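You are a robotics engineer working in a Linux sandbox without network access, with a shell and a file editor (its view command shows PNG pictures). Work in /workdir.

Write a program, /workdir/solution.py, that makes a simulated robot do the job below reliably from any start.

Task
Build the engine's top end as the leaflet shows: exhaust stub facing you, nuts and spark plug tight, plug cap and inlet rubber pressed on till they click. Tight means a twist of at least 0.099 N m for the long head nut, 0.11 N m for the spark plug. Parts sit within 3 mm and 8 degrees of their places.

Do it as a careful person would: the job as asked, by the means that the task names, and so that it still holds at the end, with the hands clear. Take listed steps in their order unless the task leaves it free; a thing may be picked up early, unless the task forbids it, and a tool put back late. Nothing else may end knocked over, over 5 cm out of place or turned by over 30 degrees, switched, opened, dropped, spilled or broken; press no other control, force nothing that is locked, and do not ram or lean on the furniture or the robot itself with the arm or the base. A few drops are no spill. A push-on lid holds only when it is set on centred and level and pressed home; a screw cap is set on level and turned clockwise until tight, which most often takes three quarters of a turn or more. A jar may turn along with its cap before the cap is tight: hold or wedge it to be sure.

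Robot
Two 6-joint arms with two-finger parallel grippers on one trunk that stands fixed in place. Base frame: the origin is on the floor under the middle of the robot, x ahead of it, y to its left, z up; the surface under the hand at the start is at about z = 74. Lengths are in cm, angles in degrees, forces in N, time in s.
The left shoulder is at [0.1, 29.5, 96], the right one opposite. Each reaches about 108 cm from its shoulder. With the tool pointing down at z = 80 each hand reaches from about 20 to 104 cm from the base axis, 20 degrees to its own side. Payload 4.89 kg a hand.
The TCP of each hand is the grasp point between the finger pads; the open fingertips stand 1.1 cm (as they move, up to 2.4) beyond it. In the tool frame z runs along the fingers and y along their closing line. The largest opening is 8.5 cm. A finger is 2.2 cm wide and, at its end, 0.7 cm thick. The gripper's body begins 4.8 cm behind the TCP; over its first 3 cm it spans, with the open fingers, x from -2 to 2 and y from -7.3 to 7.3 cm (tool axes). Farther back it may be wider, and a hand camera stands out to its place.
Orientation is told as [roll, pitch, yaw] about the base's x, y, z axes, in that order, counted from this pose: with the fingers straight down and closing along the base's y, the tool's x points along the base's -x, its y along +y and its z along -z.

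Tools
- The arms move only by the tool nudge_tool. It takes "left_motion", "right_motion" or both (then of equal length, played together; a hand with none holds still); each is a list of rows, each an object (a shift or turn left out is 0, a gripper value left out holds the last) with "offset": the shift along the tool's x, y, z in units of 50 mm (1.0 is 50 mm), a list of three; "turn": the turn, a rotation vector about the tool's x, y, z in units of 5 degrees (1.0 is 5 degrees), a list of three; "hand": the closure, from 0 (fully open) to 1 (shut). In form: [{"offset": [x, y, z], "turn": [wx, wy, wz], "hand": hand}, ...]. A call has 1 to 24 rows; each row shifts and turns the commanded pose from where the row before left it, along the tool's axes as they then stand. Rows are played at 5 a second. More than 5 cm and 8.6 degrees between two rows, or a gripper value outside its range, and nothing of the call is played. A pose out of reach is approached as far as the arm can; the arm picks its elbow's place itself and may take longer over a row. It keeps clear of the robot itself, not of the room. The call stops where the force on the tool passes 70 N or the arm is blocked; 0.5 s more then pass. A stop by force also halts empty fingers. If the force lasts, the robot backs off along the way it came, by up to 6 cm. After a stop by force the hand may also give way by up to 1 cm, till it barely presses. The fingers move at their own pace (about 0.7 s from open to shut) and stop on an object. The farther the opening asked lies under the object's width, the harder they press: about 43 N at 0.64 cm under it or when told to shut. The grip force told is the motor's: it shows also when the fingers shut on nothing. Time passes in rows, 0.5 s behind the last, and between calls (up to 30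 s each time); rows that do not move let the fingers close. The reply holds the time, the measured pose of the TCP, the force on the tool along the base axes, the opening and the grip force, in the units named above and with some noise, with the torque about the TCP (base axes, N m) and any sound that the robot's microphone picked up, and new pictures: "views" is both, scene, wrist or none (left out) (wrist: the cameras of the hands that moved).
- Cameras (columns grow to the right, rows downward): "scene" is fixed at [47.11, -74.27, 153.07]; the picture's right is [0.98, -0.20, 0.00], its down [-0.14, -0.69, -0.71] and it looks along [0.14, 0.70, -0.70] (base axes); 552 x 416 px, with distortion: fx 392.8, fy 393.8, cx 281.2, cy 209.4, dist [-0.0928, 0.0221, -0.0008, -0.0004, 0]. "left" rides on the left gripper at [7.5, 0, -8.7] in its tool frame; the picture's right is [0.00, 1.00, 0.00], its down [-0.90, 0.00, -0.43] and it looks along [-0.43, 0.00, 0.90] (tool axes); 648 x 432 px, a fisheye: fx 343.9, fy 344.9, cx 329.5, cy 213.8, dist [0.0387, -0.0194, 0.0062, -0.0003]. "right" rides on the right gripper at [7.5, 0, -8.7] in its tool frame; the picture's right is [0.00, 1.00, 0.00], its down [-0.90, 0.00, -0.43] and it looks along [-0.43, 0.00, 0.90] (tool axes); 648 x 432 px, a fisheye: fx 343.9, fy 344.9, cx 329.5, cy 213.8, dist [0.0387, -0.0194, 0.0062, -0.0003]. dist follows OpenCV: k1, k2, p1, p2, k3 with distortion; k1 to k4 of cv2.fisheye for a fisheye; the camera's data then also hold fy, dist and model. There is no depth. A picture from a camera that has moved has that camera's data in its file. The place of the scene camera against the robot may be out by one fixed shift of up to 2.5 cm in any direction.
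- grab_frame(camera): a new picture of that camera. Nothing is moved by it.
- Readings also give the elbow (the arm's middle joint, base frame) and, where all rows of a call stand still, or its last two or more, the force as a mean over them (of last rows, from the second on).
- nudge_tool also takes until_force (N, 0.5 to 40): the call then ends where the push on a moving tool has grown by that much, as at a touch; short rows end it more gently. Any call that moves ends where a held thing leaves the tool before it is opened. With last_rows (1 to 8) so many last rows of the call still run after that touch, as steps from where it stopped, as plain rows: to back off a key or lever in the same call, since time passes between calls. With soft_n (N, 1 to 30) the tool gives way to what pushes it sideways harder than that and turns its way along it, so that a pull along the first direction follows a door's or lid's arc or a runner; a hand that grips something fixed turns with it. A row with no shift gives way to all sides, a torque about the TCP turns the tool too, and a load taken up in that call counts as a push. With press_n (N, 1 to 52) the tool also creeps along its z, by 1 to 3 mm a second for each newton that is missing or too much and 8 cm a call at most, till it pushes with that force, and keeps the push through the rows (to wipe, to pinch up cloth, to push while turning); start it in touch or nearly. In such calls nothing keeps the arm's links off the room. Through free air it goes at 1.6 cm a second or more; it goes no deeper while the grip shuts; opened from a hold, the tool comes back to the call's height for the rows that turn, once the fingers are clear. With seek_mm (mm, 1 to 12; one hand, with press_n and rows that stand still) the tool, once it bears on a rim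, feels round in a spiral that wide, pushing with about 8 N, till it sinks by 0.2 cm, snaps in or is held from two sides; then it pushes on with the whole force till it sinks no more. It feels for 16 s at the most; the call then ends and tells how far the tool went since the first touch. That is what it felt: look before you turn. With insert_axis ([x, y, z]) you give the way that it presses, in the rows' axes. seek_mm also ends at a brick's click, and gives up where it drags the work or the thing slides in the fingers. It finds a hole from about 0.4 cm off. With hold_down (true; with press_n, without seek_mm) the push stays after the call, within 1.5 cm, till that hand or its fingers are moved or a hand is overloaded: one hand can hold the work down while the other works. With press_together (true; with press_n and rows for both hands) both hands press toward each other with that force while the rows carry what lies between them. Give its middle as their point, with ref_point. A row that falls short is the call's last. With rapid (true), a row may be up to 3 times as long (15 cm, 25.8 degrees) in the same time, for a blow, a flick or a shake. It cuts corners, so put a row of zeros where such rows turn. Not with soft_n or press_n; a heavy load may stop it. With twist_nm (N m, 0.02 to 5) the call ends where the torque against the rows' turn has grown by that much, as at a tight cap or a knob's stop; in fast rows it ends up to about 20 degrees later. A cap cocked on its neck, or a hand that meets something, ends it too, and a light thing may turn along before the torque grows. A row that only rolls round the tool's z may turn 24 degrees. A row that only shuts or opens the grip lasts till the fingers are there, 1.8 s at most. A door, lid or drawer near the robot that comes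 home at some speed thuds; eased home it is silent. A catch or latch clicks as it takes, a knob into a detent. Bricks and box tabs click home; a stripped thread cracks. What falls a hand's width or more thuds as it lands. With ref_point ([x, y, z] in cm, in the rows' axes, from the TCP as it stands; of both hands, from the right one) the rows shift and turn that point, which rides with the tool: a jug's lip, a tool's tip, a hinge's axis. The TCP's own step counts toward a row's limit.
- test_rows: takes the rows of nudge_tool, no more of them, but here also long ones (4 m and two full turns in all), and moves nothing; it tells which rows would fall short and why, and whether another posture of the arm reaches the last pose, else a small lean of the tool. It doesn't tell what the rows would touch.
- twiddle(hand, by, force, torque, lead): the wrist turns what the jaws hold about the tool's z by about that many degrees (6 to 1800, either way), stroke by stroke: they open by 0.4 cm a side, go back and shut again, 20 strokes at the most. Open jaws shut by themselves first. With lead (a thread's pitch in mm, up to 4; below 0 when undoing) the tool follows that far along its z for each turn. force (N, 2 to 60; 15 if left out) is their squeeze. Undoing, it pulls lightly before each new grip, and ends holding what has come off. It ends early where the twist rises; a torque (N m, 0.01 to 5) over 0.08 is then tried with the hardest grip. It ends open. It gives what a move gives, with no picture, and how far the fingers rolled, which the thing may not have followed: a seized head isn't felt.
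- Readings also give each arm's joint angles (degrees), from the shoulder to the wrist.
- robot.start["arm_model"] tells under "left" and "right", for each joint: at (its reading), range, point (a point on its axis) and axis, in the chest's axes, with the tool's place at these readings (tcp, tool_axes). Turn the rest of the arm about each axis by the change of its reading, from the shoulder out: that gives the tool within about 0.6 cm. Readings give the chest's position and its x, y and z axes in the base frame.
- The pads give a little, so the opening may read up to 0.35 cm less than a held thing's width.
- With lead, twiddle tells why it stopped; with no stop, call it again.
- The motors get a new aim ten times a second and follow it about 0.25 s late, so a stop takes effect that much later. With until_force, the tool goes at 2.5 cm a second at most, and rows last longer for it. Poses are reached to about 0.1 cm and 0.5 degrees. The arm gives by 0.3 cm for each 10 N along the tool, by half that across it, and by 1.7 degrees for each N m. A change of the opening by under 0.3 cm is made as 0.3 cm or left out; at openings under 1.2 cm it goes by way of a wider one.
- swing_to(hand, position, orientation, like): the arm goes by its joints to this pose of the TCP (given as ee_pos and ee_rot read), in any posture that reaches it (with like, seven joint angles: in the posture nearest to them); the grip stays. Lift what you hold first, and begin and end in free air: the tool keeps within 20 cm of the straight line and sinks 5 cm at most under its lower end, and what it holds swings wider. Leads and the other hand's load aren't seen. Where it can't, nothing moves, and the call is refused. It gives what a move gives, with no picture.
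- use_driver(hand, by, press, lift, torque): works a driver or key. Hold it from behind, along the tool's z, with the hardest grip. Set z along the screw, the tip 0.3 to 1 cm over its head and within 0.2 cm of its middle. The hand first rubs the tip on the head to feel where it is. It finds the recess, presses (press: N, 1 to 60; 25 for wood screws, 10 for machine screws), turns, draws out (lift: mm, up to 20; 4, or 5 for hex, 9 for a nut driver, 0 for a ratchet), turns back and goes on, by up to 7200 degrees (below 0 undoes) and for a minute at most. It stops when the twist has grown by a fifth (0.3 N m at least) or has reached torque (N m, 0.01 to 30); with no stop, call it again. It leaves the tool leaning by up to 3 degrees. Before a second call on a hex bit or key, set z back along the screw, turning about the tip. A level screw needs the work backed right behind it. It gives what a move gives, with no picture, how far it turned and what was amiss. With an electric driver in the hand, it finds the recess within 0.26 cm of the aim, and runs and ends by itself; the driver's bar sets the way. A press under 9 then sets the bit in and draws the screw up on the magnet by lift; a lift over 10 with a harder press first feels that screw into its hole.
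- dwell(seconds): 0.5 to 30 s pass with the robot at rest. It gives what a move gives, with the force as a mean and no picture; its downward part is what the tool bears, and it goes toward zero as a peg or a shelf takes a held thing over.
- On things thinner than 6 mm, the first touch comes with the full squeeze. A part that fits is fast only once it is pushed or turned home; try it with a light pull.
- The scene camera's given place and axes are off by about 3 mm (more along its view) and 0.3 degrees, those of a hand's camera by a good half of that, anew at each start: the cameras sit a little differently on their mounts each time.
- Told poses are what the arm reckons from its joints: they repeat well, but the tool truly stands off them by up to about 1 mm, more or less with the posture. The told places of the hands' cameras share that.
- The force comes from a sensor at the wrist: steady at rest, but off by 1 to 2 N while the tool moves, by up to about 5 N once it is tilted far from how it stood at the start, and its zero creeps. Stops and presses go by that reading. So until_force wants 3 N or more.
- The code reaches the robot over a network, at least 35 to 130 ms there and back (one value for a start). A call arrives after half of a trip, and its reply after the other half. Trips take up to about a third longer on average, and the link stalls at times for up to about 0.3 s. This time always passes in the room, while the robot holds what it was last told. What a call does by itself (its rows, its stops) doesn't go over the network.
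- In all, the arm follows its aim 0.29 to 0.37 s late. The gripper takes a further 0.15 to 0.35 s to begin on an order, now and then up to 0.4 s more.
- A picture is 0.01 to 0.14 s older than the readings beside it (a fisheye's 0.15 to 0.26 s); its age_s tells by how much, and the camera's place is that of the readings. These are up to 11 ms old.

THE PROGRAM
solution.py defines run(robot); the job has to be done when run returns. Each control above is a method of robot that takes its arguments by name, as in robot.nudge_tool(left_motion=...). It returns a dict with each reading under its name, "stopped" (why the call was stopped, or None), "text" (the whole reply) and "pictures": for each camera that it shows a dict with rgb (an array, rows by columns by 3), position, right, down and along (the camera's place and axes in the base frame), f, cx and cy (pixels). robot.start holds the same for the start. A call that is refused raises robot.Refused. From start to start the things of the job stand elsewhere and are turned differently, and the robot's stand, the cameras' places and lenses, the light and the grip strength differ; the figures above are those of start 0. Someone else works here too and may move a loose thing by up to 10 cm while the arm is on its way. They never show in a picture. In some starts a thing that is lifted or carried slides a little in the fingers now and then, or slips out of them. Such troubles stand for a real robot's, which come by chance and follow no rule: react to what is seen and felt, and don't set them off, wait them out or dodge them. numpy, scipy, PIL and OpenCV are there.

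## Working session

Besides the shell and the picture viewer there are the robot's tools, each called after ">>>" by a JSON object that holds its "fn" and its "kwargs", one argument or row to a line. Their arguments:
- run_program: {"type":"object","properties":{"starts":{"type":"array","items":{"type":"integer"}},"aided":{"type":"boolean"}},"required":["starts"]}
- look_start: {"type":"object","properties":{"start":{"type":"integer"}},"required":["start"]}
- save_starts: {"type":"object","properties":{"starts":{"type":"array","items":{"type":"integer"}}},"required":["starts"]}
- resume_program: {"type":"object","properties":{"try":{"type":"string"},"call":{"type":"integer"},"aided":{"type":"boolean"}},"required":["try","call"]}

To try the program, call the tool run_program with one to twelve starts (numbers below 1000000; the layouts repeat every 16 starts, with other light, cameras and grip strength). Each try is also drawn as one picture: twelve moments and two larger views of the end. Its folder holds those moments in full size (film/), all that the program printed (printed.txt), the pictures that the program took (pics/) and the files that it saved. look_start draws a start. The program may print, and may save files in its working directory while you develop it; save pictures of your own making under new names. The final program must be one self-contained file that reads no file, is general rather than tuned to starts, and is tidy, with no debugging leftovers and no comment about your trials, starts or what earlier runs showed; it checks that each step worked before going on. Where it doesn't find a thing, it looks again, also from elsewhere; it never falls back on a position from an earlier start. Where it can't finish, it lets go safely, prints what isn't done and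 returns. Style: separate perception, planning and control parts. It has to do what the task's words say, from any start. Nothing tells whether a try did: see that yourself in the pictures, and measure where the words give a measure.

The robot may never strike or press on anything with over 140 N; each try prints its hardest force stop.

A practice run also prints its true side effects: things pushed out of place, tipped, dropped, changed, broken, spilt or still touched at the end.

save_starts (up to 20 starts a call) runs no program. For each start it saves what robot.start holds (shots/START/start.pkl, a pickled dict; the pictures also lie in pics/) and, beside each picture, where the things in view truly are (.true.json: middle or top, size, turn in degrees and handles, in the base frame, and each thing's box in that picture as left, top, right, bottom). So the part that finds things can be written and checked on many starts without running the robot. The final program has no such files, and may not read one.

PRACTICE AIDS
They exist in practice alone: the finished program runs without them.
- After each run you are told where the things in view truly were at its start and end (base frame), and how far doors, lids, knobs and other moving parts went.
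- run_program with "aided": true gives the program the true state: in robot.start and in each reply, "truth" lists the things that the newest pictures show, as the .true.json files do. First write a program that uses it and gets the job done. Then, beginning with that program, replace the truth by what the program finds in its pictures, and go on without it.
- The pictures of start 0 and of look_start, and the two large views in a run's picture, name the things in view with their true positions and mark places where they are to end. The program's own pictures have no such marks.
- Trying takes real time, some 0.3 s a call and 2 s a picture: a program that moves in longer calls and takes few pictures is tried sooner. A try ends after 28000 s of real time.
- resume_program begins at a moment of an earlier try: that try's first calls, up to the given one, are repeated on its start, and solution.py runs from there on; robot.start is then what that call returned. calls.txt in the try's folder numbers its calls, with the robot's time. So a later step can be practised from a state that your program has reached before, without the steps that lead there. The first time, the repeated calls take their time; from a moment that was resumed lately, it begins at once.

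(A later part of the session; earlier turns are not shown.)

```bash
cd /workdir; cat src/a_geometry.py src/b_shapes.py
```

```text
import contextlib
import functools
import itertools
import math
from dataclasses import dataclass, replace

import cv2
import numpy as np
from scipy import ndimage
from scipy.spatial.transform import Rotation

# ======================================================================================
# Geometry: poses are 4 x 4 matrices, lengths are in cm, angles in degrees
# ======================================================================================

X, Y, Z = np.eye(3)


def unit(v):
    v = np.asarray(v, float)
    return v / np.maximum(np.linalg.norm(v, axis=-1, keepdims=True), 1e-12)


def pose(position=(0, 0, 0), axes=None):
    t = np.eye(4)
    t[:3, 3] = position
    if axes is not None:
        t[:3, :3] = axes
    return t


def shift(x=0.0, y=0.0, z=0.0):
    return pose((x, y, z))


def turn(axis, degrees):
    return pose(axes=Rotation.from_rotvec(unit(axis) * math.radians(degrees)).as_matrix())


def inverse(t):
    return pose(-t[:3, :3].T @ t[:3, 3], t[:3, :3].T)


def apply(t, points):
    return np.asarray(points, float) @ t[:3, :3].T + t[:3, 3]


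def moved(t, offset):
    return pose(t[:3, 3] + offset, t[:3, :3])


def nearest_rotation(matrix):
    u, _, vt = np.linalg.svd(matrix)
    return u @ vt


def rotation_between(a, b):
    """Rotation vector (base axes, radians) that takes the axes of pose a to those of pose b."""
    return Rotation.from_matrix(b[:3, :3] @ a[:3, :3].T).as_rotvec()


def blend(a, b, share):
    """The pose that lies this share of the way from a to b."""
    spin = Rotation.from_rotvec(share * rotation_between(a, b)).as_matrix()
    return pose(a[:3, 3] + share * (b[:3, 3] - a[:3, 3]), spin @ a[:3, :3])


def gap(a, b):
    """The distance and the angle between two poses."""
    return float(np.linalg.norm(b[:3, 3] - a[:3, 3])), math.degrees(np.linalg.norm(rotation_between(a, b)))


def angle_between(u, v):
    return math.degrees(math.acos(np.clip(unit(u) @ unit(v), -1, 1)))


def heading(direction):
    return math.degrees(math.atan2(direction[1], direction[0]))


def level(degrees):
    return np.array([math.cos(math.radians(degrees)), math.sin(math.radians(degrees)), 0.0])


def wrap(degrees, period=360.0):
    return (degrees + period / 2) % period - period / 2


def flat_distance(a, b):
    return math.hypot(a[0] - b[0], a[1] - b[1])


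def upright(position, yaw=0.0):
    return pose(position) @ turn(Z, yaw)


def ramp(values, low, high):
    return np.clip((values - low) / (high - low), 0, 1)


def lattice(reach, step, heights=(0.0,)):
    """Offsets on a level square grid."""
    span = np.arange(-round(reach / step), round(reach / step) + 1) * step
    return np.array(list(itertools.product(span, span, heights)))


def circle(radius, x=0.0, y=0.0, corners=32, phase=0.0):
    a = np.radians(phase) + np.arange(corners) * 2 * np.pi / corners
    return np.c_[x + radius * np.cos(a), y + radius * np.sin(a)]


def hexagon(across_flats):
    return circle(across_flats / math.sqrt(3), corners=6, phase=30)


def rectangle(x0, x1, y0, y1):
    return np.array([[x0, y0], [x1, y0], [x1, y1], [x0, y1]], float)


def rounded_square(side, radius):
    a = np.radians([q * 90 + k * 18 for q in range(4) for k in range(6)])
    middles = np.repeat([[1, 1], [-1, 1], [-1, -1], [1, -1]], 6, axis=0) * (side / 2 - radius)
    return middles + radius * np.c_[np.cos(a), np.sin(a)]


class Prism:
    """A convex outline drawn up from z0 to z1, narrowed to `taper` at the top and set at `place`.

    tone is +1 for a thing brighter than its background, -1 for a darker one, 0 if it may be either.
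    edges names those worth looking for: t(op), b(ottom), s(ides).
    """

    def __init__(self, outline, z0, z1, taper=1.0, place=np.eye(4), tone=0, edges='tbs'):
        middle = outline.mean(0)
        low = np.c_[outline, np.full(len(outline), z0)]
        high = np.c_[middle + (outline - middle) * taper, np.full(len(outline), z1)]
        self.low, self.high = apply(place, low), apply(place, high)
        self.up = place[:3, 2]
        self.sides = unit(np.cross(np.roll(self.low, -1, 0) - self.low, self.high - self.low))
        self.normals = np.vstack([self.sides, self.up, -self.up])
        self.offsets = np.sum(self.normals * np.vstack([self.low, self.high[:1], self.low[:1]]), 1)
        self.tone, self.edges = tone, edges
        corners = np.r_[self.low, self.high]
        self.wire = np.r_[corners, (corners + np.r_[np.roll(self.low, 1, 0), np.roll(self.high, 1, 0)]) / 2]

    def segments(self):
        """Each edge as (start, end, normal of one face, normal of the other, tone, always shown)."""
        for i, side in enumerate(self.sides):
            j = (i + 1) % len(self.sides)
            if 't' in self.edges:
                yield self.high[i], self.high[j], self.up, side, self.tone, False
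            if 'b' in self.edges:
                yield self.low[i], self.low[j], -self.up, side, self.tone, False
            if 's' in self.edges:
                yield self.low[i], self.high[i], self.sides[i - 1], side, self.tone, False

    def distance(self, points):
        """A lower bound of the distance from the solid, negative inside."""
        return (points @ self.normals.T - self.offsets).max(-1)

    def hides(self, points, eye, grown=-0.02):
        start = points @ self.normals.T - self.offsets - grown
        rate = (eye - points) @ self.normals.T
        crossing = -start / np.where(np.abs(rate) < 1e-9, 1e-9, rate)
        enter = np.where(rate < 0, crossing, 0).max(1)
        leave = np.where(rate >= 0, crossing, 1).min(1)
        return np.maximum(enter, 0) < np.minimum(leave, 1)


class Mark:
    """An outline on a flat face that looks up (or down): a hole or a patch. tone is that of its inside."""

    def __init__(self, outline, z, tone=-1, facing=1):
        self.points = np.c_[outline, np.full(len(outline), z)]
        self.tone, self.facing = tone, facing

    def segments(self):
        for a, b in zip(self.points, np.roll(self.points, -1, 0)):
            yield a, b, Z * self.facing, unit(np.cross(b - a, Z)), self.tone, True


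class Line:
    """A single edge that shows from the side `facing`; tone is that of the side away from `outward`."""

    def __init__(self, start, end, facing, outward, tone):
        self.edge = np.array(start, float), np.array(end, float), facing, outward, tone, True

    def segments(self):
        yield self.edge


class Shape:
    """A rigid thing made of prisms and marks, with its edges sampled every `spacing`.

    `guards` are prisms that hide nothing but are to be kept clear of.
    """

    def __init__(self, pieces, spacing=0.25, guards=()):
        self.solids, self.guards = [p for p in pieces if isinstance(p, Prism)], list(guards)
        rows = []
        for a, b, first, second, tone, mark in (s for p in pieces for s in p.segments()):
            count = max(1, round(np.linalg.norm(b - a) / spacing))
            for k in range(count):
                rows.append(np.r_[a + (b - a) * (k + 0.5) / count, unit(b - a), first, second, tone, mark])
        rows = np.array(rows).reshape(-1, 14)
        self.points, self.tangents, self.first, self.second = (rows[:, i:i + 3] for i in (0, 3, 6, 9))
        self.tones, self.marks = rows[:, 12], rows[:, 13] > 0
        self.creases = np.sum(self.first * self.second, 1) < 0.68
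        self.corners = np.vstack([np.r_[s.low, s.high] for s in self.solids] or [self.points])
        self.box = self.corners.min(0), self.corners.max(0)

    def relief(self):
        """The same shape without the low slab that other things may lie on."""
        return Shape([solid for solid in self.solids if solid.high[:, 2].max() > 1.0], 5.0)

    def hides(self, points, eye, grown=-0.02):
        hidden = np.zeros(len(points), bool)
        middle, size = (self.box[0] + self.box[1]) / 2, np.linalg.norm(self.box[1] - self.box[0]) / 2
        near = np.linalg.norm(np.cross(unit(points - eye), middle - eye), axis=1) < size + 0.2
        if near.any():
            hidden[near] = np.any([solid.hides(points[near], eye, grown) for solid in self.solids] or [hidden[near]], 0)
        return hidden

    def distance(self, points, beyond=np.inf):
        """A lower bound of each point's distance from the shape, which is only rough past `beyond`."""
        distance = np.linalg.norm(np.maximum(np.maximum(self.box[0] - points, points - self.box[1]), 0), axis=-1)
        near = distance < beyond
        if near.any():
            distance[near] = np.min([s.distance(points[near]) for s in self.solids + self.guards], 0)
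        return distance

    def edges_seen_from(self, eye, creases=True):
        """Points, tangents, outward directions and tones of the edges that show from `eye`."""
        toward = eye - self.points
        first, second = np.sum(self.first * toward, 1) > 0, np.sum(self.second * toward, 1) > 0
        outline = (first != second) & ~self.marks
        shown = outline | (self.marks & first) | (creases & self.creases & first & second & ~self.marks)
        shown[shown] = ~self.hides(self.points[shown], eye)
        outward = np.where(self.marks[:, None], self.second, self.first + self.second)
        return self.points[shown], self.tangents[shown], unit(outward[shown]), (self.tones * (outline | self.marks))[shown]


def hidden_by(placed, points, eye):
    """Which of the points these (shape, pose) pairs hide from `eye`."""
    hidden = np.zeros(len(points), bool)
    for shape, place in placed:
        back = inverse(place)
        hidden[~hidden] = shape.hides(apply(back, points[~hidden]), apply(back, eye))
    return hidden


class Assembly:
    """Some (shape, pose) pairs that are seen as one shape."""

    def __init__(self, placed):
        self.placed = placed

    def edges_seen_from(self, eye, creases=True):
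        edges = []
        for shape, place in self.placed:
            points, tangents, outward, tones = shape.edges_seen_from(apply(inverse(place), eye), creases)
            points = apply(place, points)
            shown = ~hidden_by([other for other in self.placed if other[0] is not shape], points, eye)
            edges.append((points[shown], tangents[shown] @ place[:3, :3].T, outward[shown] @ place[:3, :3].T, tones[shown]))
        return [np.concatenate(column) for column in zip(*edges)]


# ======================================================================================
# What the hand and the things of the job look like
# ======================================================================================

DOWN = pose(axes=np.diag([-1.0, 1.0, -1.0]))
CAMERA_MOUNT = pose((7.5, 0, -8.7)) @ turn(Y, -25.5) @ turn(Z, 90)
FULL_OPENING = 8.53


def fingertip(width):
    """How far the fingertips stand beyond the TCP at this opening."""
    return float(np.interp(width, [0, 1.7, 2.5, 3.4, 4.25, 5.4, 6.44, 7.5, 8.53],
                           [2.42, 2.44, 2.41, 2.35, 2.26, 2.08, 1.85, 1.53, 1.1]))


def open_pad_edges():
    """The sharp edges of the fully open fingers, against which a hand camera's seat is measured."""
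    lines = []
    for s in (-1, 1):
        lines += [Line((1.1, s * 4.421, -2.5), (1.1, s * 4.421, 0.6), X, s * Y, -1),
                  Line((1.1, s * 4.935, -2.5), (1.1, s * 4.935, -0.4), X, s * Y, 1),
                  Line((1.1, s * 4.515, -2.584), (1.1, s * 4.815, -2.584), X, -Z, 1),
                  Line((-1.1, s * 4.275, -2.3), (-1.1, s * 4.275, 0.6), X, -s * Y, -1),
                  Line((-0.7, s * 4.265, 1.153), (0.7, s * 4.265, 1.153), X, Z, -1),
                  Line((1.0, s * 4.315, 0.964), (1.0, s * 4.515, 0.964), X, Z, -1)]
    return Shape(lines, 0.05)


@functools.lru_cache(maxsize=None)
def hand_shape(width):
    """The fingers, their links and the gripper's body as the hand's own camera sees them."""
    tip, half = fingertip(width), width / 2
    pieces = [Prism(rectangle(-2.0, 2.0, -7.3, 7.3), -9.0, -5.6, edges='')]
    for s in (-1, 1):
        pieces += [Prism(rectangle(-1.1, 1.1, *sorted((s * half, s * (half + 0.75)))), tip - 3.75, tip, edges=''),
                   Prism(rectangle(-0.8, 0.8, *sorted((s * half, s * (half + 1.4)))), tip - 4.5, tip - 0.6, edges=''),
                   Prism(rectangle(-1.95, 1.95, *sorted((s * (half + 0.2), s * (half + 3.4)))), -8.0, tip - 3.7, edges='')]
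    return Shape(pieces)


def hand_spheres(width):
    """Spheres (x, y, z, radius in the tool frame) that cover the fingers, the gripper and its camera."""
    tip, half = fingertip(width), width / 2
    finger = [(x, half + 0.38, tip - 0.38 - 0.7 * k, 0.38) for x in (-0.72, 0, 0.72) for k in range(5)]
    finger += [(x, half + y, tip, 0.0) for x in (-1.1, 1.1) for y in (0, 0.75)]
    finger += [(0, half + 0.7, tip - 1.4, 0.8), (0, half + 0.9, tip - 2.6, 0.95), (0, half + 1.4, tip - 4.0, 1.3),
               (0, half + 2.4, tip - 5.2, 1.3), (0, 5.7, -6.9, 1.4), (0, 5.6, -8.6, 1.4)]
    finger += [(x, (half + 0.75) * k + 1.3 * (1 - k), (tip - 4.45) * k - 7.7 * (1 - k), 0.8)
               for x in (-1.2, 1.2) for k in (1, 0.7, 0.4)]
    finger += [(0, 1.3, -6.8, 2.0), (0, 3.6, -7.3, 2.0)]
    body = [(0, 0, -11.2, 4.0), (0, 0, -14.5, 4.2), (0, 0, -17.5, 4.2), (-3.9, 0, -10, 2.0), (4.5, 0, -10.5, 2.0), (7.9, 0, -9.7, 2.4)]
    return np.array(finger + [(x, -y, z, r) for x, y, z, r in finger] + body, float)


STUDS = [(-2.9, 2.9), (2.9, -2.9), (2.9, 2.9), (-2.9, -2.9)]
DOWEL_STUDS = STUDS[:2]
STUD_TOP, DECK, PISTON_TOP = 23.67, 13.8, 18.65
SPIGOT, SPIGOT_TOP, SPIGOT_FOOT = (0.0, -9.82), 13.19, 12.0
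PLATE_TOP, BOARD_TOP, RAIL_TOP = 0.78, 0.9, 1.7
PLATE = rectangle(-6.03, 6.03, -14.87, 7.85)
SLAB, RAIL = rectangle(-14.52, 14.52, -12, 12), -4.02
WASHER_SPOTS = (-8.25, -2.75, 2.75, 8.25)
LEAFLET_LEAN = 61.6


def engine_shape():
    """The crankcase on its plate; the origin is on the table under the piston."""
    def along_x(y, z):
        return shift(0, y, z) @ turn(Y, 90)
    pieces = [Prism(rounded_square(8.84, 1.0), DECK - 0.6, DECK, edges='t'),
              Prism(circle(1.96), DECK, PISTON_TOP, edges='ts'),
              Prism(circle(1.05, *SPIGOT), SPIGOT_FOOT, SPIGOT_TOP, edges='ts'), Mark(circle(0.86, *SPIGOT), SPIGOT_TOP),
              Prism(circle(2.05, *SPIGOT), SPIGOT_FOOT - 1.5, SPIGOT_FOOT, edges=''),
              Prism(PLATE, 0, PLATE_TOP, edges='t'),
              Prism(rectangle(-4.1, 4.1, -4.1, 4.1), 8, DECK - 0.6, edges=''),
              Prism(circle(5.8), -4.0, 4.0, place=along_x(0, 7.13), edges='s'),
              Prism(circle(4.4), -4.95, 4.95, place=along_x(0, 7.13), edges='tb', tone=-1),
              Prism(circle(4.6), -3.4, 3.4, place=along_x(-8.67, 6.68))]
    for stud in STUDS:
        pieces += [Prism(circle(0.37, *stud, 16), DECK, STUD_TOP - 0.35, edges='s'),
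                   Prism(circle(0.37, *stud, 16), STUD_TOP - 0.35, STUD_TOP, taper=0.81, edges='ts')]
    pieces += [Prism(rectangle(-4.65, 4.65, y - 0.7, y + 0.7), PLATE_TOP, 4.05, edges='') for y in (-9.95, 3.05)]
    bolts = [Prism(circle(5.6, corners=12), -4.4, 4.4, place=along_x(0, 7.13)),
             Prism(circle(4.2, corners=12), -3.85, 3.85, place=along_x(-8.67, 6.68))]
    bolts += [Prism(circle(0.55, x, y, 6), PLATE_TOP, 1.25) for x in (-5.05, 5.05) for y in (-13.9, 6.9)]
    return Shape(pieces, guards=bolts)


def board_shape():
    """The board with the washers' rail, a block and some pegs."""
    pegs = [(3.0, y, 0.28) for y in WASHER_SPOTS] + [(-10.45, 2.9, 0.28), (-10.45, 8.4, 0.28), (10.55, 2.0, 0.45)]
    return Shape([Prism(SLAB, 0, BOARD_TOP, edges='t'),
                  Prism(rectangle(RAIL - 0.39, RAIL + 0.39, -10, 10), BOARD_TOP, RAIL_TOP, edges='t'),
                  Prism(rectangle(9.3, 11.8, 7.25, 9.75), BOARD_TOP, 2.5, edges='ts'), Mark(circle(0.71, 10.55, 8.5), 2.5)]
                 + [Prism(circle(r, x, y, 8), BOARD_TOP, RAIL_TOP, edges='') for x, y, r in pegs], 0.5)


def rack_shape():
    return Shape([Prism(rectangle(-6, 6, -13.5, 13.5), 0, BOARD_TOP, edges='t')]
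                 + [Prism(rectangle(x - 0.38, x + 0.38, -12.5, 12.5), BOARD_TOP, RAIL_TOP, edges='t') for x in (-1.6, 1.6)], 0.5)


def leaflet_shape():
    """The leaflet on its stand; the origin is the middle of its lower edge."""
    return Shape([Prism(rectangle(0, 30.6, -21.2, 21.2), -6, 0, place=turn(Y, -LEAFLET_LEAN), tone=1, edges='t')], 1.0)


def gasket_shape(side, bore, hole, tone):
    return Shape([Prism(rounded_square(side, 1.0), 0, 0.2, tone=tone, edges='t'), Mark(circle(bore), 0.2, -tone)]
                 + [Mark(circle(hole, *stud), 0.2) for stud in STUDS])


def barrel_shape():
    stub = shift(z=2.7) @ turn(Y, -90)
    return Shape([Prism(rounded_square(8.05, 1.05), 6.65, 6.8, tone=1, edges='t'), Mark(circle(2.0), 6.8),
                  Prism(rounded_square(9.6, 1.27), 0.2, 6.65, edges='t'),
                  Prism(circle(1.65), 6.7, 7.3, place=stub), Prism(circle(1.35), 4.8, 6.7, place=stub, edges='s')]
                 + [Mark(circle(0.58, *stud), 6.8) for stud in STUDS])


def head_shape():
    pieces = [Prism(rounded_square(9.6, 1.2), 0, 1.2), Prism(circle(1.4), 1.2, 2.56, edges='ts'), Mark(circle(0.71), 2.56)]
    pieces += [Mark(circle(0.44, *stud), 1.2) for stud in STUDS]
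    for s in (-1, 1):
        fins = [rectangle(-3.67, 3.67, s * 4.5 - 0.12, s * 4.5 + 0.12)]
        fins += [rectangle(*sorted((s * 2.0, s * 4.68)), y - 0.12, y + 0.12) for y in (-1.2, 0, 1.2)]
        pieces += [Prism(fin, 1.2, 2.54, edges='ts') for fin in fins]
    return Shape(pieces)


def tube_shape(outline, bore, height, tone, squash=(1, 1)):
    inner = circle(bore) * squash
    return Shape([Prism(outline * squash, 0, height, tone=tone), Mark(inner, height, 0), Mark(inner, 0, 0, facing=-1)], 0.1)


def washer_shape():
    return Shape([Prism(circle(0.89), 0, 0.2, edges='t'), Mark(circle(0.45), 0.2, 0)], 0.1)


def cap_shape():
    return Shape([Prism(circle(1.03), 0, 4.24, tone=1, edges='bs'), Mark(circle(0.63), 0, facing=-1),
                  Prism(circle(1.03), 4.24, 4.8, taper=0.54, tone=1, edges='ts')], 0.1)


def plug_shape():
    return Shape([Prism(circle(0.5), 0, 0.3, taper=1.32, edges='bs'), Prism(circle(0.66), 0.3, 1.2, edges='s'),
                  Prism(circle(0.95), 1.2, 1.65, edges='bs'), Prism(hexagon(2.1), 1.65, 2.6),
                  Prism(circle(0.57), 2.6, 5.2, tone=1, edges='ts'), Prism(circle(0.15, corners=12), 5.2, 5.9, edges='ts')], 0.1)


def lying(length, radius):
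    """The pose of a rod that lies along x, from the spot under its middle."""
    return shift(z=radius) @ turn(Y, 90) @ shift(z=-length / 2)


@dataclass(frozen=True, eq=False)
class Kind:
    """A sort of thing. Its origin is the middle of the end that goes on first, and z points up once it is fitted."""
    name: str
    shape: Shape
    cue: callable                     # how like it a colour (light, red, yellow) is, from 0 to 1
    patch: np.ndarray                 # the outline of that colour from above ...
    patch_height: float               # ... at this height
    yaws: range                       # the turns in which that outline is tried
    period: float = 360.0             # the thing looks the same when turned by this much
    height: float = 0.0               # given for the parts
    radius: float = 0.0               # given for the small parts, which may lie on their sides
    tint: tuple = (0.33, 0.34, 0.33)  # the colour channel in which its edges' tones hold

    @property
    def little(self):
        return np.ptp(self.shape.box, axis=0).max() < 7


def blue(light, red, yellow):
    return ramp(-red - yellow, 0.25, 0.5)


def wooden(light, red, yellow):
    return ramp(np.maximum(yellow, -red), 0.05, 0.14) * ramp(light, -0.15, 0.05)


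def bright(light, red, yellow):
    return ramp(light, 0.1, 0.5) * ramp(-yellow, -0.12, 0.02)


def steely(light, red, yellow):
    return ramp(light - 2 * yellow, -0.2, 0.6)


def dark(light, red, yellow):
    return ramp(-light, 0.1, 0.8) * ramp(yellow, -0.28, -0.14)


def speck(light, red, yellow):
    dents = cv2.morphologyEx(light, cv2.MORPH_BLACKHAT, cv2.getStructuringElement(cv2.MORPH_ELLIPSE, (17, 17)))
    return ramp(cv2.dilate(dents, np.ones((3, 3))), 0.1, 0.7) * ramp(yellow, -0.32, -0.18)


def green(light, red, yellow):
    return ramp(0.7 * yellow - red, 0.2, 0.4)


def coppery(light, red, yellow):
    orange = ramp(red, 0.14, 0.3) * ramp(yellow - red, -0.15, 0)
    return np.maximum(orange, ramp(light - yellow, 0.1, 0.5) * ramp(red, -0.03, 0.01))


def greyish(light, red, yellow):
    return (np.abs(light) < 0.4) & (np.abs(red) < 0.06) & (np.abs(yellow) < 0.08)


def brassy(light, red, yellow):
    return ramp(yellow - 1.5 * np.maximum(red - 0.12, 0), 0.24, 0.45)


def scarlet(light, red, yellow):
    return ramp(red, 0.45, 0.7)


ROUND, SQUARE, OBLONG, HALF_TURN, FACING = range(1), range(0, 90, 6), range(0, 180, 15), range(0, 180, 4), range(-20, 21, 4)
ENGINE = Kind('crankcase', engine_shape(), blue, PLATE, PLATE_TOP, FACING)
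LEAFLET = Kind('leaflet', leaflet_shape(), bright, rectangle(0, 2, -21.2, 21.2), 0.3, FACING)
BOARD = Kind('washer board', board_shape(), wooden, SLAB, BOARD_TOP, HALF_TURN)
RACK = Kind('gasket rack', rack_shape(), wooden, rectangle(-6, 6, -13.5, 13.5), BOARD_TOP, HALF_TURN, 180)
GREEN = Kind('green gasket', gasket_shape(8.8, 2.15, 0.635, 1), green, rounded_square(8.8, 1), 0.2, SQUARE, 90, 0.2, 0, (-1, 1, 0))
COPPER = Kind('copper gasket', gasket_shape(8.0, 2.05, 0.446, 0), coppery, rounded_square(8, 1), 0.2, SQUARE, 90, 0.2)
BARREL = Kind('barrel', barrel_shape(), bright, rounded_square(8.05, 1), 6.8, SQUARE, 360, 6.8)
HEAD = Kind('head', head_shape(), bright, rounded_square(9.6, 1.2), 1.2, SQUARE, 180, 2.56)
WASHER = Kind('washer', washer_shape(), steely, circle(0.9), 0.2, ROUND, 1, 0.2)
RUBBER = Kind('inlet rubber', tube_shape(circle(1.8), 1.23, 3.0, -1), dark, circle(1.8), 1.8, ROUND, 1, 3.0, 1.8)
SQUEEZED_RUBBER = tube_shape(circle(1.8), 1.23, 3.0, -1, (1, 0.89))
DOWEL = Kind('dowel', tube_shape(circle(0.59), 0.425, 1.6, 0), speck, circle(0.7), 0.7, ROUND, 1, 1.6, 0.59)
NUT = Kind('head nut', tube_shape(hexagon(1.3), 0.4, 2.8, 1), brassy, rectangle(-1.4, 1.4, -0.7, 0.7), 0.7, OBLONG, 60,
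           2.8, 0.65, (0.5, 0.5, -1))
PLUG = Kind('spark plug', plug_shape(), bright, rectangle(-1.7, 1.7, -0.6, 0.6), 1.1, OBLONG, 60, 5.9, 1.05)
CAP = Kind('plug cap', cap_shape(), scarlet, rectangle(-2.4, 2.4, -1, 1), 1.1, OBLONG, 1, 4.8, 1.03, (1, -0.5, -0.5))


@dataclass(frozen=True, eq=False)
class Place:
    """Where a part belongs on the crankcase. The heights are those of the part's foot."""
    kind: Kind
    spot: tuple
    entry: float     # here it meets what guides it
    release: float   # here it is let go
    seat: float      # here it is home
    slack: float     # this much above `release` it is as good as down


MIDDLE = (0.0, 0.0)
LEAFLET_STEPS = [Place(RUBBER, SPIGOT, SPIGOT_TOP, SPIGOT_FOOT, SPIGOT_FOOT, 0.75),
                 *(Place(DOWEL, stud, STUD_TOP, 14.7, 13.3, 0.5) for stud in DOWEL_STUDS),
                 Place(GREEN, MIDDLE, STUD_TOP, PISTON_TOP + 0.45, DECK, 0.5),
                 Place(BARREL, MIDDLE, STUD_TOP, 13.9, 14.0, 0.5),
                 Place(COPPER, MIDDLE, STUD_TOP, 21.15, 20.8, 0.3),
                 Place(HEAD, MIDDLE, STUD_TOP, 20.9, 21.0, 0.4),
                 *(Place(WASHER, stud, STUD_TOP, 22.85, 22.2, 0.25) for stud in STUDS),
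                 *(Place(NUT, stud, STUD_TOP, 22.9, 22.4, 0.45) for stud in STUDS),
                 Place(PLUG, MIDDLE, 23.56, 22.6, 22.36, 0.65),
                 Place(CAP, MIDDLE, 28.26, 25.0, 25.0, 1.5)]
```

```bash
cd /workdir; cat src/c_fit.py src/d_find.py
```

```text
# ======================================================================================
# Perception: pictures, and fitting a shape's edges to them
# ======================================================================================

def sample(image, uv):
    """Bilinear values of an image at the pixels uv (any leading dimensions)."""
    flat = np.nan_to_num(uv, nan=-9.0).reshape(-1, 2).astype(np.float32)
    width = 1000
    padded = np.resize(flat, (-(-len(flat) // width), width, 2))
    values = cv2.remap(image, padded, None, cv2.INTER_LINEAR, borderMode=cv2.BORDER_REPLICATE)
    return values.reshape((-1,) + image.shape[2:])[:len(flat)].reshape(uv.shape[:-1] + image.shape[2:])


class View:
    """A fisheye picture with the pose of its camera (x right, y down, z ahead) and of the hand that bears it."""

    def __init__(self, picture, camera, tool, width):
        self.rgb = np.asarray(picture['rgb'], np.float32)
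        self.focal = np.array([picture['f'], picture['fy']], float)
        self.centre = np.array([picture['cx'], picture['cy']], float)
        self.distortion = np.array(picture['dist'], float)[:4]
        self.tool, self.width = tool, round(width, 1)
        self.camera, self.eye = camera, camera[:3, 3]
        self.size = np.array(self.rgb.shape[1::-1])
        self.smooth = cv2.GaussianBlur(self.rgb, (0, 0), 0.7)
        self.cache = {}

    def seat(self, mount):
        """Puts the camera at a newly measured pose in the tool frame."""
        self.camera = self.tool @ mount
        self.eye = self.camera[:3, 3]

    def project(self, points):
        local = (points - self.eye) @ self.camera[:3, :3]
        radius = np.maximum(np.hypot(local[..., 0], local[..., 1]), 1e-9)
        theta = np.minimum(np.arctan2(radius, local[..., 2]), 1.5)
        k, t = self.distortion, theta * theta
        bent = theta * (1 + t * (k[0] + t * (k[1] + t * (k[2] + t * k[3]))))
        return local[..., :2] * (bent / radius)[..., None] * self.focal + self.centre

    def rays(self, uv):
        xy = (np.asarray(uv, float) - self.centre) / self.focal
        bent = np.maximum(np.linalg.norm(xy, axis=-1, keepdims=True), 1e-9)
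        theta, k = bent, self.distortion
        for _ in range(5):
            t = theta * theta
            theta = bent / (1 + t * (k[0] + t * (k[1] + t * (k[2] + t * k[3]))))
        return np.concatenate([xy / bent * np.sin(theta), np.cos(theta)], -1) @ self.camera[:3, :3].T

    def on_level(self, uv, z):
        rays = self.rays(uv)
        return self.eye + rays * (z - self.eye[2]) / np.minimum(rays[..., 2:], -1e-3)

    def inside(self, uv, margin=4):
        return np.all((uv >= margin) & (uv <= self.size - 1 - margin), -1)

    def shades(self, uv):
        """Light, red and yellow of each pixel, as log ratios to the greyish colour that prevails at the pixels uv."""
        logs = np.log(self.smooth + 10)
        some = sample(logs, uv)
        middle = np.median(some[np.argsort(np.ptp(some, axis=1))[:len(some) // 2 + 1]], 0)
        for _ in range(3):
            middle = np.median(some[np.argsort(np.ptp(some - middle, axis=1))[:len(some) // 2 + 1]], 0)
        return (logs - middle) @ np.array([[1 / 3, 1, 0.5], [1 / 3, -1, 0.5], [1 / 3, 0, -1]], np.float32)

    def behind_hand(self, points, grown=0.1):
        to_tool = inverse(self.tool)
        return hand_shape(self.width).hides(apply(to_tool, points), apply(to_tool, self.eye), grown)

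    def covered_by(self, placed):
        """A mask of the pixels that these (shape, pose) pairs cover."""
        mask = np.zeros(self.rgb.shape[:2], np.uint8)
        for shape, place in placed:
            for solid in shape.solids:
                points = apply(place, solid.wire)
                points = points[unit(points - self.eye) @ self.camera[:3, 2] > 0.15]
                if len(points) > 2:
                    hull = cv2.convexHull(np.round(8 * self.project(points)).astype(np.int32))
                    cv2.fillConvexPoly(mask, hull, 1, shift=3)
        return mask


@dataclass
class Fit:
    pose: np.ndarray
    support: float
    count: int
    spread: np.ndarray = None


class EdgeFitter:
    """Finds the pose of a shape from its edges in some views.

    `tint` weighs red, green and blue into the channel in which the shape's tones hold.
    `others` are (shape, pose) pairs that may hide it. With `riding`, poses count from each view's tool.
    """

    def __init__(self, shape, views, tint=(0.33, 0.34, 0.33), others=(), creases=True, riding=False, hand=True):
        self.shape, self.views, self.others = shape, views, others
        self.tint, self.creases, self.riding, self.hand = np.array(tint, np.float32), creases, riding, hand

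    def edges(self, view, place):
        """The visible edge points (in the shape's frame), their normals in the picture and their tones."""
        place = view.tool @ place if self.riding else place
        points, tangents, outward, tones = self.shape.edges_seen_from(apply(inverse(place), view.eye), self.creases)
        world = apply(place, points)
        uv = view.project(world)
        along = view.project(apply(place, points + 0.02 * tangents)) - uv
        out = view.project(apply(place, points + 0.02 * outward)) - uv
        normals = unit(along[:, ::-1] * [1, -1])
        normals *= np.where(np.sum(normals * out, 1) < 0, -1, 1)[:, None]
        scale = 0.02 * view.focal[0] / np.linalg.norm(world - view.eye, axis=1)
        keep = view.inside(uv) & (np.linalg.norm(along, axis=1) > 0.2 * scale)
        if self.hand:
            keep &= ~view.behind_hand(world)
        keep[keep] = ~hidden_by(self.others, world[keep], view.eye)
        return points[keep], normals[keep], tones[keep]

    def strength(self, change, tones):
        """How much a colour change per pixel (outward) looks like an edge of these tones."""
        signed = np.maximum(-tones * (change @ self.tint), 0)
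        return np.where(tones == 0, np.sqrt(np.mean(change ** 2, -1)), signed)

    def search(self, starts, offsets, blur=1.5, keep=1):
        """The best-looking poses among `starts` each moved by each of `offsets`, as (score, pose)."""
        found = []
        for place in starts:
            total, count = np.zeros(len(offsets)), 0
            for view in self.views:
                points, normals, tones = self.edges(view, place)
                if not len(points):
                    continue
                thin = max(1, len(points) // 150)
                points, normals, tones = points[::thin], normals[::thin], tones[::thin]
                if blur not in view.cache:
                    view.cache[blur] = cv2.GaussianBlur(view.rgb, (0, 0), blur)
                trial = apply(place, points) + offsets[:, None]
                uv = view.project(apply(view.tool, trial) if self.riding else trial)
                change = sample(view.cache[blur], uv + blur * normals) - sample(view.cache[blur], uv - blur * normals)
                strength = self.strength(change, tones)
                total += np.sum(strength / (strength + 25), 1)
                count += len(points)
            best = int(np.argmax(total))
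            found.append((total[best] / (count + 10), moved(place, offsets[best])))
        return sorted(found, key=lambda f: -f[0])[:keep]

    def match(self, view, uv, normals, tones, reach):
        """Distance to the likeliest edge along each normal, and that edge's strength."""
        steps = np.arange(-reach - 1.5, reach + 1.6, 0.5)
        line = uv[:, None] + steps[:, None] * normals[:, None]
        beside = normals[:, None, ::-1] * [1, -1]
        profile = sum(sample(view.smooth, line + k * beside) for k in (-1, 0, 1)) / 3
        strength = self.strength(profile[:, 2:] - profile[:, :-2], tones[:, None])
        steps = steps[2:-2]
        before, middle, after = strength[:, :-2], strength[:, 1:-1], strength[:, 2:]
        merit = np.where((middle >= before) & (middle > after), middle / (middle + 12), 0) * np.exp(-0.7 * (steps / reach) ** 2)
        best = np.argmax(merit, 1)
        pick = np.arange(len(uv)), best
        bend = np.minimum(before[pick] - 2 * middle[pick] + after[pick], -1e-6)
        distance = steps[best] + 0.25 * np.clip((before[pick] - after[pick]) / bend, -1, 1)
        return distance, np.where(merit[pick] > 0, middle[pick], 0)

    def refine(self, place, freedom, reaches=(5, 4, 3, 2, 2, 1.5), about=None):
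        """Least squares on edge distances. freedom: how far the pose may be off, in x, y, z and about them."""
        freedom = np.maximum(np.asarray(freedom, float), 1e-4) * np.r_[1, 1, 1, np.radians([1, 1, 1])]
        prior, total = np.diag(freedom ** -2.0), np.zeros(6)
        support, count, information = 0.0, 0, prior
        for reach in reaches:
            pivot = place[:3, 3] if about is None else about
            slopes, distances, strengths = [np.zeros((0, 6))], [np.zeros(0)], [np.zeros(0)]
            for view in self.views:
                points, normals, tones = self.edges(view, place)
                if not len(points):
                    continue
                frame = view.tool if self.riding else np.eye(4)
                points = apply(place, points)
                uv = view.project(apply(frame, points))
                distance, strength = self.match(view, uv, normals, tones, reach)
                slope = np.stack([np.sum((view.project(apply(frame, points + 1e-3 * e)) - uv) * normals, 1) * 1e3
                                  for e in (X, Y, Z)], 1)
                slopes.append(np.c_[slope, np.cross(points - pivot, slope)])
                distances.append(distance)
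                strengths.append(strength)
            slope, distance, strength = np.vstack(slopes), np.concatenate(distances), np.concatenate(strengths)
            step = np.zeros(6)
            for _ in range(4):
                weight = strength ** 2 / (strength ** 2 + 36) / (1 + ((distance - slope @ step) / (0.3 * reach)) ** 2) ** 2
                information = prior + (slope.T * weight) @ slope
                step = np.linalg.solve(information, (slope.T * weight) @ distance - prior @ total)
            total += step
            spin = pose(axes=Rotation.from_rotvec(step[3:]).as_matrix())
            place = pose(pivot + step[:3]) @ spin @ pose(-pivot) @ place
            count = len(distance)
            support = float(np.sum((np.abs(distance - slope @ step) < 1.0) & (strength > 3)) / (count + 5))
        return Fit(place, support, count, np.sqrt(np.diag(np.linalg.inv(information))))


# ======================================================================================
# Perception: finding the things of the job
# ======================================================================================

def measure_mount(views):
    """The camera's pose in the tool frame, from pictures that show the fully open fingers."""
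    fitter = EdgeFitter(open_pad_edges(), views, riding=True, hand=False)
    rough = fitter.search([np.eye(4)], lattice(0.5, 0.05, (-0.4, -0.2, 0, 0.2, 0.4)), 1.0)[0][1]
    fit = fitter.refine(rough, (0.3, 0.3, 0.3, 0.15, 0.15, 0.15), (3, 2, 2, 1.5), about=CAMERA_MOUNT[:3, 3])
    return inverse(fit.pose) @ inverse(views[0].tool) @ views[0].camera


@dataclass(eq=False)
class Thing:
    kind: Kind
    pose: np.ndarray
    contrast: float = 1.0  # how its colour stands out
    support: float = 1.0   # the share of its edges that were seen
    fitted: bool = False

    @property
    def belief(self):
        return self.contrast * self.support

    @property
    def small(self):
        """Whether it is light enough to give way to a finger."""
        return self.kind.little and not self.fitted

    @property
    def middle(self):
        return apply(self.pose, (0, 0, self.kind.height / 2))


class World:
    """What is known of the table and the things on it."""

    def __init__(self, table):
        self.table, self.outline, self.things = table, None, []

    def inland(self, spot):
        """How far a spot lies within the table's outline."""
        return np.inf if self.outline is None else cv2.pointPolygonTest(self.outline, (float(spot[0]), float(spot[1])), True)

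    @property
    def engine(self):
        return self.loose(ENGINE)[0].pose

    @property
    def ledges(self):
        """The heights above the table at which a part may stay on the engine, as far as that is built."""
        kinds = [thing.kind for thing in self.things if thing.fitted]
        return (22.2, 22.85, 23.55) if HEAD in kinds else (20.8, 21.3) if BARREL in kinds else (DECK, PISTON_TOP)

    def loose(self, kind):
        return [thing for thing in self.things if thing.kind is kind and not thing.fitted]

    def placed(self, without=()):
        return [(thing.kind.shape, thing.pose) for thing in self.things if thing not in without]

    def relief(self, without=()):
        """All that may hide a thing which lies on the table or on a slab."""
        return [(thing.kind.shape.relief if thing.kind in (ENGINE, BOARD, RACK) else thing.kind.shape, thing.pose)
                for thing in self.things if thing not in without]

    def floor(self, spots):
        """The height of the table, or of the slab on it, at these spots (x, y)."""
        spots = np.asarray(spots, float)[..., :2]
        heights = np.full(spots.shape[:-1], self.table)
        for thing in self.things:
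            if thing.kind in (ENGINE, BOARD, RACK):
                local = (spots - thing.pose[:2, 3]) @ thing.pose[:2, :2]
                on = np.all((local > thing.kind.patch.min(0)) & (local < thing.kind.patch.max(0)), -1)
                heights = np.where(on, self.table + thing.kind.patch_height, heights)
        return heights


class Mosaic:
    """Views laid onto a level grid, in which patches of a kind's colour are looked for."""

    STEP = 0.25

    def __init__(self, views, low, high, table):
        self.views = views
        self.grid = np.stack(np.meshgrid(*(np.arange(a, b, self.STEP) for a, b in zip(low, high)), indexing='ij'), -1)
        self.hands = [view.covered_by([(hand_shape(view.width), view.tool)]) for view in views]
        around = pose(np.r_[np.add(low, high) / 2, table])
        self.shades = []
        for view, hand in zip(views, self.hands):
            uv = view.project(apply(around, lattice(45, 1.5)))
            uv = uv[view.inside(uv) & (sample(hand, uv) == 0)]
            self.shades.append(view.shades(np.r_[uv, [view.centre]]))

    def layer(self, cue, heights, hiders):
        """The cue's mean over the views at these heights, and how well each cell is seen (0 to 1)."""
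        points = np.dstack([self.grid, np.broadcast_to(heights, self.grid.shape[:2])])
        total, seen = 0.0, 1e-6
        for view, hand, shades in zip(self.views, self.hands, self.shades):
            clear = 1 - cv2.dilate(hand | view.covered_by(hiders), np.ones((3, 3))).astype(np.float32)
            uv = view.project(points)
            weight = sample(clear, uv) * view.inside(uv) * (2000 / np.sum((points - view.eye) ** 2, -1)) ** 1.5
            total = total + weight * sample(cue(*shades.transpose(2, 0, 1)).astype(np.float32), uv)
            seen = seen + weight
        return (total / seen).astype(np.float32), (seen / (seen + 0.3)).astype(np.float32)

    def table_outline(self, table):
        """The rectangle round the largest plain area."""
        plain = ndimage.binary_opening(self.layer(greyish, table, [])[0] > 0.55, np.ones((9, 9)))
        labels, count = ndimage.label(plain)
        if count:
            cells = self.grid[labels == 1 + np.argmax(np.bincount(labels.flat)[1:])]
            return cv2.boxPoints(cv2.minAreaRect(cells.astype(np.float32)))
        return None

    def patches(self, kind, heights, hiders):
        """Where the kind's patch stands out most from its surroundings, as (contrast, x, y, yaw)."""
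        layer, seen = self.layer(kind.cue, heights + kind.patch_height, hiders)
        size = np.linalg.norm(kind.patch, axis=1).max()
        moat = round(0.45 * kind.radius / self.STEP)
        rim = moat + int(np.clip(0.6 * size, 0.75, 1.75) / self.STEP)
        half = int(size / self.STEP) + rim + 1
        bearings = np.degrees(np.arctan2(*np.mgrid[-half:half + 1, -half:half + 1]))
        bands = [np.abs(wrap(bearings - a, 180)) < 23 for a in (0, 45, 90, 135)] if kind.yaws is ROUND else [1]

        def mean(kernel, slack):
            kernel = kernel / kernel.sum()
            return cv2.filter2D(layer * seen, -1, kernel) / (cv2.filter2D(seen, -1, kernel) + slack)
        contrasts = []
        for yaw in kind.yaws:
            corners = kind.patch @ turn(Z, yaw)[:2, :2].T / self.STEP + half
            inside = cv2.fillConvexPoly(np.zeros(bearings.shape, np.float32), np.round(8 * corners[:, ::-1]).astype(np.int32), 1, shift=3)
            away = ndimage.distance_transform_edt(1 - inside)
            around = ((away > moat + 0.2) & (away < rim + 0.2)).astype(np.float32)
            contrasts.append(mean(inside, 0.15) - np.max([mean(around * band, 0.01) for band in bands], 0))
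        best, turned = np.max(contrasts, 0), np.take(kind.yaws, np.argmax(contrasts, 0))
        tops = (best == ndimage.maximum_filter(best, int(max(size, 1.2) / self.STEP) * 2 - 1)) & (best > 0.04)
        return sorted(zip(best[tops], *self.grid[tops].T, turned[tops]), reverse=True)


def rests(kind, world, x, y, yaw):
    """For each way in which a thing may rest on a level floor, its poses with its patch at x, y and turned by yaw."""
    floor = float(world.floor((x, y)))
    if not kind.radius:
        heights = [world.table] if kind.height == 0 else [floor] + [world.table + RAIL_TOP] * (kind.height < 0.5)
        alike = range(0, int(kind.period), 360 if kind.yaws is FACING else kind.yaws.stop)
        return [[upright((x, y, z), yaw + a) for z in heights for a in alike]]
    turns = range(0, 180, 20) if kind.yaws is ROUND else (-12, 0, 12)
    ends = (0, 180) if kind in (PLUG, CAP) else (0,)
    on_side = [upright((x, y, floor), yaw + a + end) @ lying(kind.height, kind.radius) for a in turns for end in ends]
    on_end = [upright((x, y, floor), a) for a in np.arange(0, kind.period, 20)]
    return [on_side] if kind is PLUG else [on_side, on_end]


def views_of(point, views, hiders, most):
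    """The nearest views that show a point."""
    def shows(view):
        spot = np.array([point])
        return view.inside(view.project(spot), 15)[0] and not view.behind_hand(spot)[0] and not hidden_by(hiders, spot, view.eye)[0]
    return sorted(filter(shows, views), key=lambda view: np.linalg.norm(view.eye - point))[:most]


def pixel_size(fitter, place):
    return np.mean([np.linalg.norm(view.eye - place[:3, 3]) / view.focal[0] for view in fitter.views])


def best_fit(fitter, starts, reach, freedom, heights=(0.0,)):
    """The best fit that grows from any of the starting poses, each of which may be off by `reach`."""
    pixel = pixel_size(fitter, starts[0])
    blur = 1.5 if reach < 20 * pixel else 3.0
    rough = fitter.search(starts, lattice(reach, max(1.4 * blur * pixel, reach / 14), heights), blur, keep=3)
    return max((fitter.refine(place, freedom) for score, place in rough if score > 0.8 * rough[0][0] - 1e-9),
               key=lambda fit: fit.support)


def tumbles(kind, step=20):
    """Poses that cover all the ways in which a part may lie, with its middle over the origin and its lowest point level with it."""
    slants = range(0, 181 if kind in (BARREL, HEAD, PLUG, CAP) else 91, step)
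    poses = [turn(level(bearing), slant) @ turn(Z, yaw) @ shift(z=-kind.height / 2) for slant in slants
             for bearing in np.linspace(0, 360, round(360 / step * math.sin(math.radians(slant))) + 1, endpoint=False)
             for yaw in np.arange(0, 1 if kind.radius else kind.period, 18)]
    return [shift(z=-apply(place, kind.shape.corners)[:, 2].min()) @ place for place in poses]


def wobbles(kind, place, degrees):
    """A pose, and the same turned both ways about each of the part's axes."""
    middle = place @ shift(z=kind.height / 2)
    return [place] + [middle @ turn(axis, a) @ shift(z=-kind.height / 2) for axis in (X, Y, Z) for a in (-degrees, degrees)]


def fit_tumbled(kind, views, hiders, spot, reach, floors):
    """Fits a part that lies at any slant within `reach` of a spot (x, y), with its lowest point near one of these heights."""
    fitter, centre = EdgeFitter(kind.shape, views, kind.tint, hiders), shift(*spot, floors[0])
    pixel, step = pixel_size(fitter, centre), max(np.linalg.norm(np.ptp(kind.shape.box, axis=0)) / 13, 0.3)
    found = EdgeFitter(kind.shape, views, kind.tint).search(
        [centre @ tumble for tumble in tumbles(kind)], lattice(reach, step, np.subtract(floors, floors[0])), round(step / pixel / 1.5), 12)
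    for share, keep in ((0.5, 8), (0.35, 5), (0.2, 3)):
        starts = [wobble for _, place in found for wobble in wobbles(kind, place, 18 * share)]
        found = fitter.search(starts, share * step * lattice(1, 1, (-1, 0, 1)), max(1, round(share * step / pixel / 1.3)), keep)
    starts = [place @ turn(Z, a) for _, place in found for a in ((0, 20, 40) if kind.period == 60 else (0,))]
    fits = [fitter.refine(place, (0.5, 0.5, 0.5, 8, 8, 8)) for place in starts]
    return max((replace(fit, support=fit.support * min(1, fit.count / (0.4 * len(kind.shape.points)))) for fit in fits),
               key=lambda fit: fit.support)


def fit_loose(kind, views, world, spot, reach, hiders, leaning):
    """Fits a thing that rests near spot (x, y, yaw): on a level floor, or `leaning` if that suits the pictures far better."""
    fitter = EdgeFitter(kind.shape, views, kind.tint, hiders)
    best = max((best_fit(fitter, starts, reach, (0.5, 0.5, 0.03, 0.3, 0.3, 8)) for starts in rests(kind, world, *spot)),
               key=lambda fit: fit.support)
    if leaning and best.support < (0.85 if kind.radius else 0.65):
        floors = world.table + np.arange(0, RAIL_TOP + 0.1, 0.42 if kind.little else 0.85)
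        tumbled = fit_tumbled(kind, views, hiders, spot[:2], 1.5 if kind.little else 4, floors)
        sunk = apply(tumbled.pose, kind.shape.corners)[:, 2].min() < world.table - 0.4
        if tumbled.support > max(best.support + 0.1, 0.68 if kind.little else 0.5) and not sunk:
            return tumbled
    return best


def is_apart(thing, placed):
    """Whether a rod keeps out of these (shape, pose) pairs, as a real one must."""
    radius = thing.kind.radius
    return not radius or all(shape.distance(apply(inverse(place), [thing.middle]))[0] > 0.7 * radius for shape, place in placed)


def detect(kind, mosaic, world, most, near=None):
    """Things that may be of this kind and are not known yet, the likeliest first. Close views give a point to look `near`."""
    ignored = [thing for thing in world.things if thing.kind in (BOARD, RACK) and kind.height < 0.5]
    hiders = world.relief(ignored)
    heights = world.floor(mosaic.grid) if kind.radius else world.table + (RAIL_TOP if kind.height == 0.2 else 0)
    patches = [patch for patch in mosaic.patches(kind, heights, hiders) if kind is LEAFLET or world.inland(patch[1:3]) > 0]
    if near is not None:
        patches.sort(key=lambda patch: -patch[0] * (1 + 5 / (1 + flat_distance(patch[1:3], near) ** 2 / 4)))
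    things = []
    for contrast, x, y, yaw in patches[:most]:
        views = views_of((x, y, world.floor((x, y)) + kind.patch_height + 0.3), mosaic.views, hiders if kind.little else [], 4)
        if views:
            fit = fit_loose(kind, views, world, (x, y, yaw), {ENGINE: 5, LEAFLET: 8}.get(kind, 1.2), hiders, near is not None)
            thing = Thing(kind, fit.pose, contrast, fit.support)
            if is_apart(thing, hiders):
                things.append(thing)
                if near is not None and is_sure(thing) and flat_distance(thing.middle, near) < 1:
                    break
    return sorted(things, key=lambda thing: -thing.belief)


def detect_aloft(kind, views, world):
    """The part of this kind that has stayed on top of the engine, or None."""
    floors = world.table + (np.array(world.ledges) if kind.little else np.arange(min(world.ledges), STUD_TOP + 1))
    fits = [fit_tumbled(kind, views, world.placed(), spot[:2], 2.0, floors) for spot in apply(world.engine, lattice(3.6, 3.6))]
    things = [Thing(kind, fit.pose, 0.5, fit.support) for fit in fits if fit.support > 0.6]
    return max((thing for thing in things if is_apart(thing, world.placed())), key=lambda thing: thing.support, default=None)


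def is_sure(thing):
    """Whether a find from close views can be trusted."""
    return thing.support > 0.45 and (thing.belief > 0.1 or not thing.small) or thing.support > 0.6 and thing.belief > 0.05


def fit_again(thing, view, world):
    """The fit of a known thing that is seen from a new place, near where it was."""
    fitter = EdgeFitter(thing.kind.shape, [view], thing.kind.tint, world.relief([thing]))
    return best_fit(fitter, [thing.pose], 0.4, (0.2, 0.2, 0.005, 0.1, 0.1, 1))


def fit_held(kind, view, hold):
    """The fit of a held part in the tool frame: near `hold`, unless the picture plainly shows that it has slid down."""
    fitter = EdgeFitter(SQUEEZED_RUBBER if kind is RUBBER else kind.shape, [view], kind.tint, riding=True)
    if kind is RUBBER:
        hold = hold @ turn(Z, heading(hold[1]) - 90)
    holds = [hold @ turn(Z, a) for a in ((0, 15, 30, 45) if kind.period == 60 else (0,))]
    holds.append(fitter.search(holds, np.outer(np.linspace(-0.25, 0.25, 11), X), 1.0)[0][1])
    steady = max((fitter.refine(place, (0.15, 0.03, 0.01, 0.5, 1, 0.5), (3, 2, 2, 1.5)) for place in holds),
                 key=lambda fit: fit.support - 0.3 * gap(fit.pose, hold)[0])
    if steady.support > 0.65:
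        return steady
    pads, down = shift(z=fingertip(view.width) - 0.5), -view.tool[2, :3] * [1, 0, 1]
    starts = [pads @ turn(Y, a) @ inverse(pads) @ moved(steady.pose, k * down) for a in range(-24, 25, 6) for k in (0.2, 0.5, 0.8, 1.1)]
    rough = fitter.search(starts, lattice(0.2, 0.05)[:, [0, 2, 1]], 1.0, keep=5)
    slid = max((fitter.refine(place, (0.2, 0.03, 0.2, 0.5, 4, 0.5), (3, 2, 2, 1.5)) for _, place in rough), key=lambda fit: fit.support)
    return slid if slid.support > steady.support + 0.3 and slid.count > 0.8 * steady.count else steady


def fit_engine(views, world, hiders=()):
    """The fit of the crankcase with the barrel and the head as far as they are on."""
    body = [thing for thing in world.things if thing.kind is ENGINE or thing.fitted and thing.kind in (BARREL, HEAD)]
    shape = Assembly([(thing.kind.shape, inverse(world.engine) @ thing.pose) for thing in body])
    fitter = EdgeFitter(shape, views, others=world.placed(body) + list(hiders))
    return best_fit(fitter, [world.engine], 0.5, (0.3, 0.3, 0.01, 0.03, 0.03, 0.3))
```

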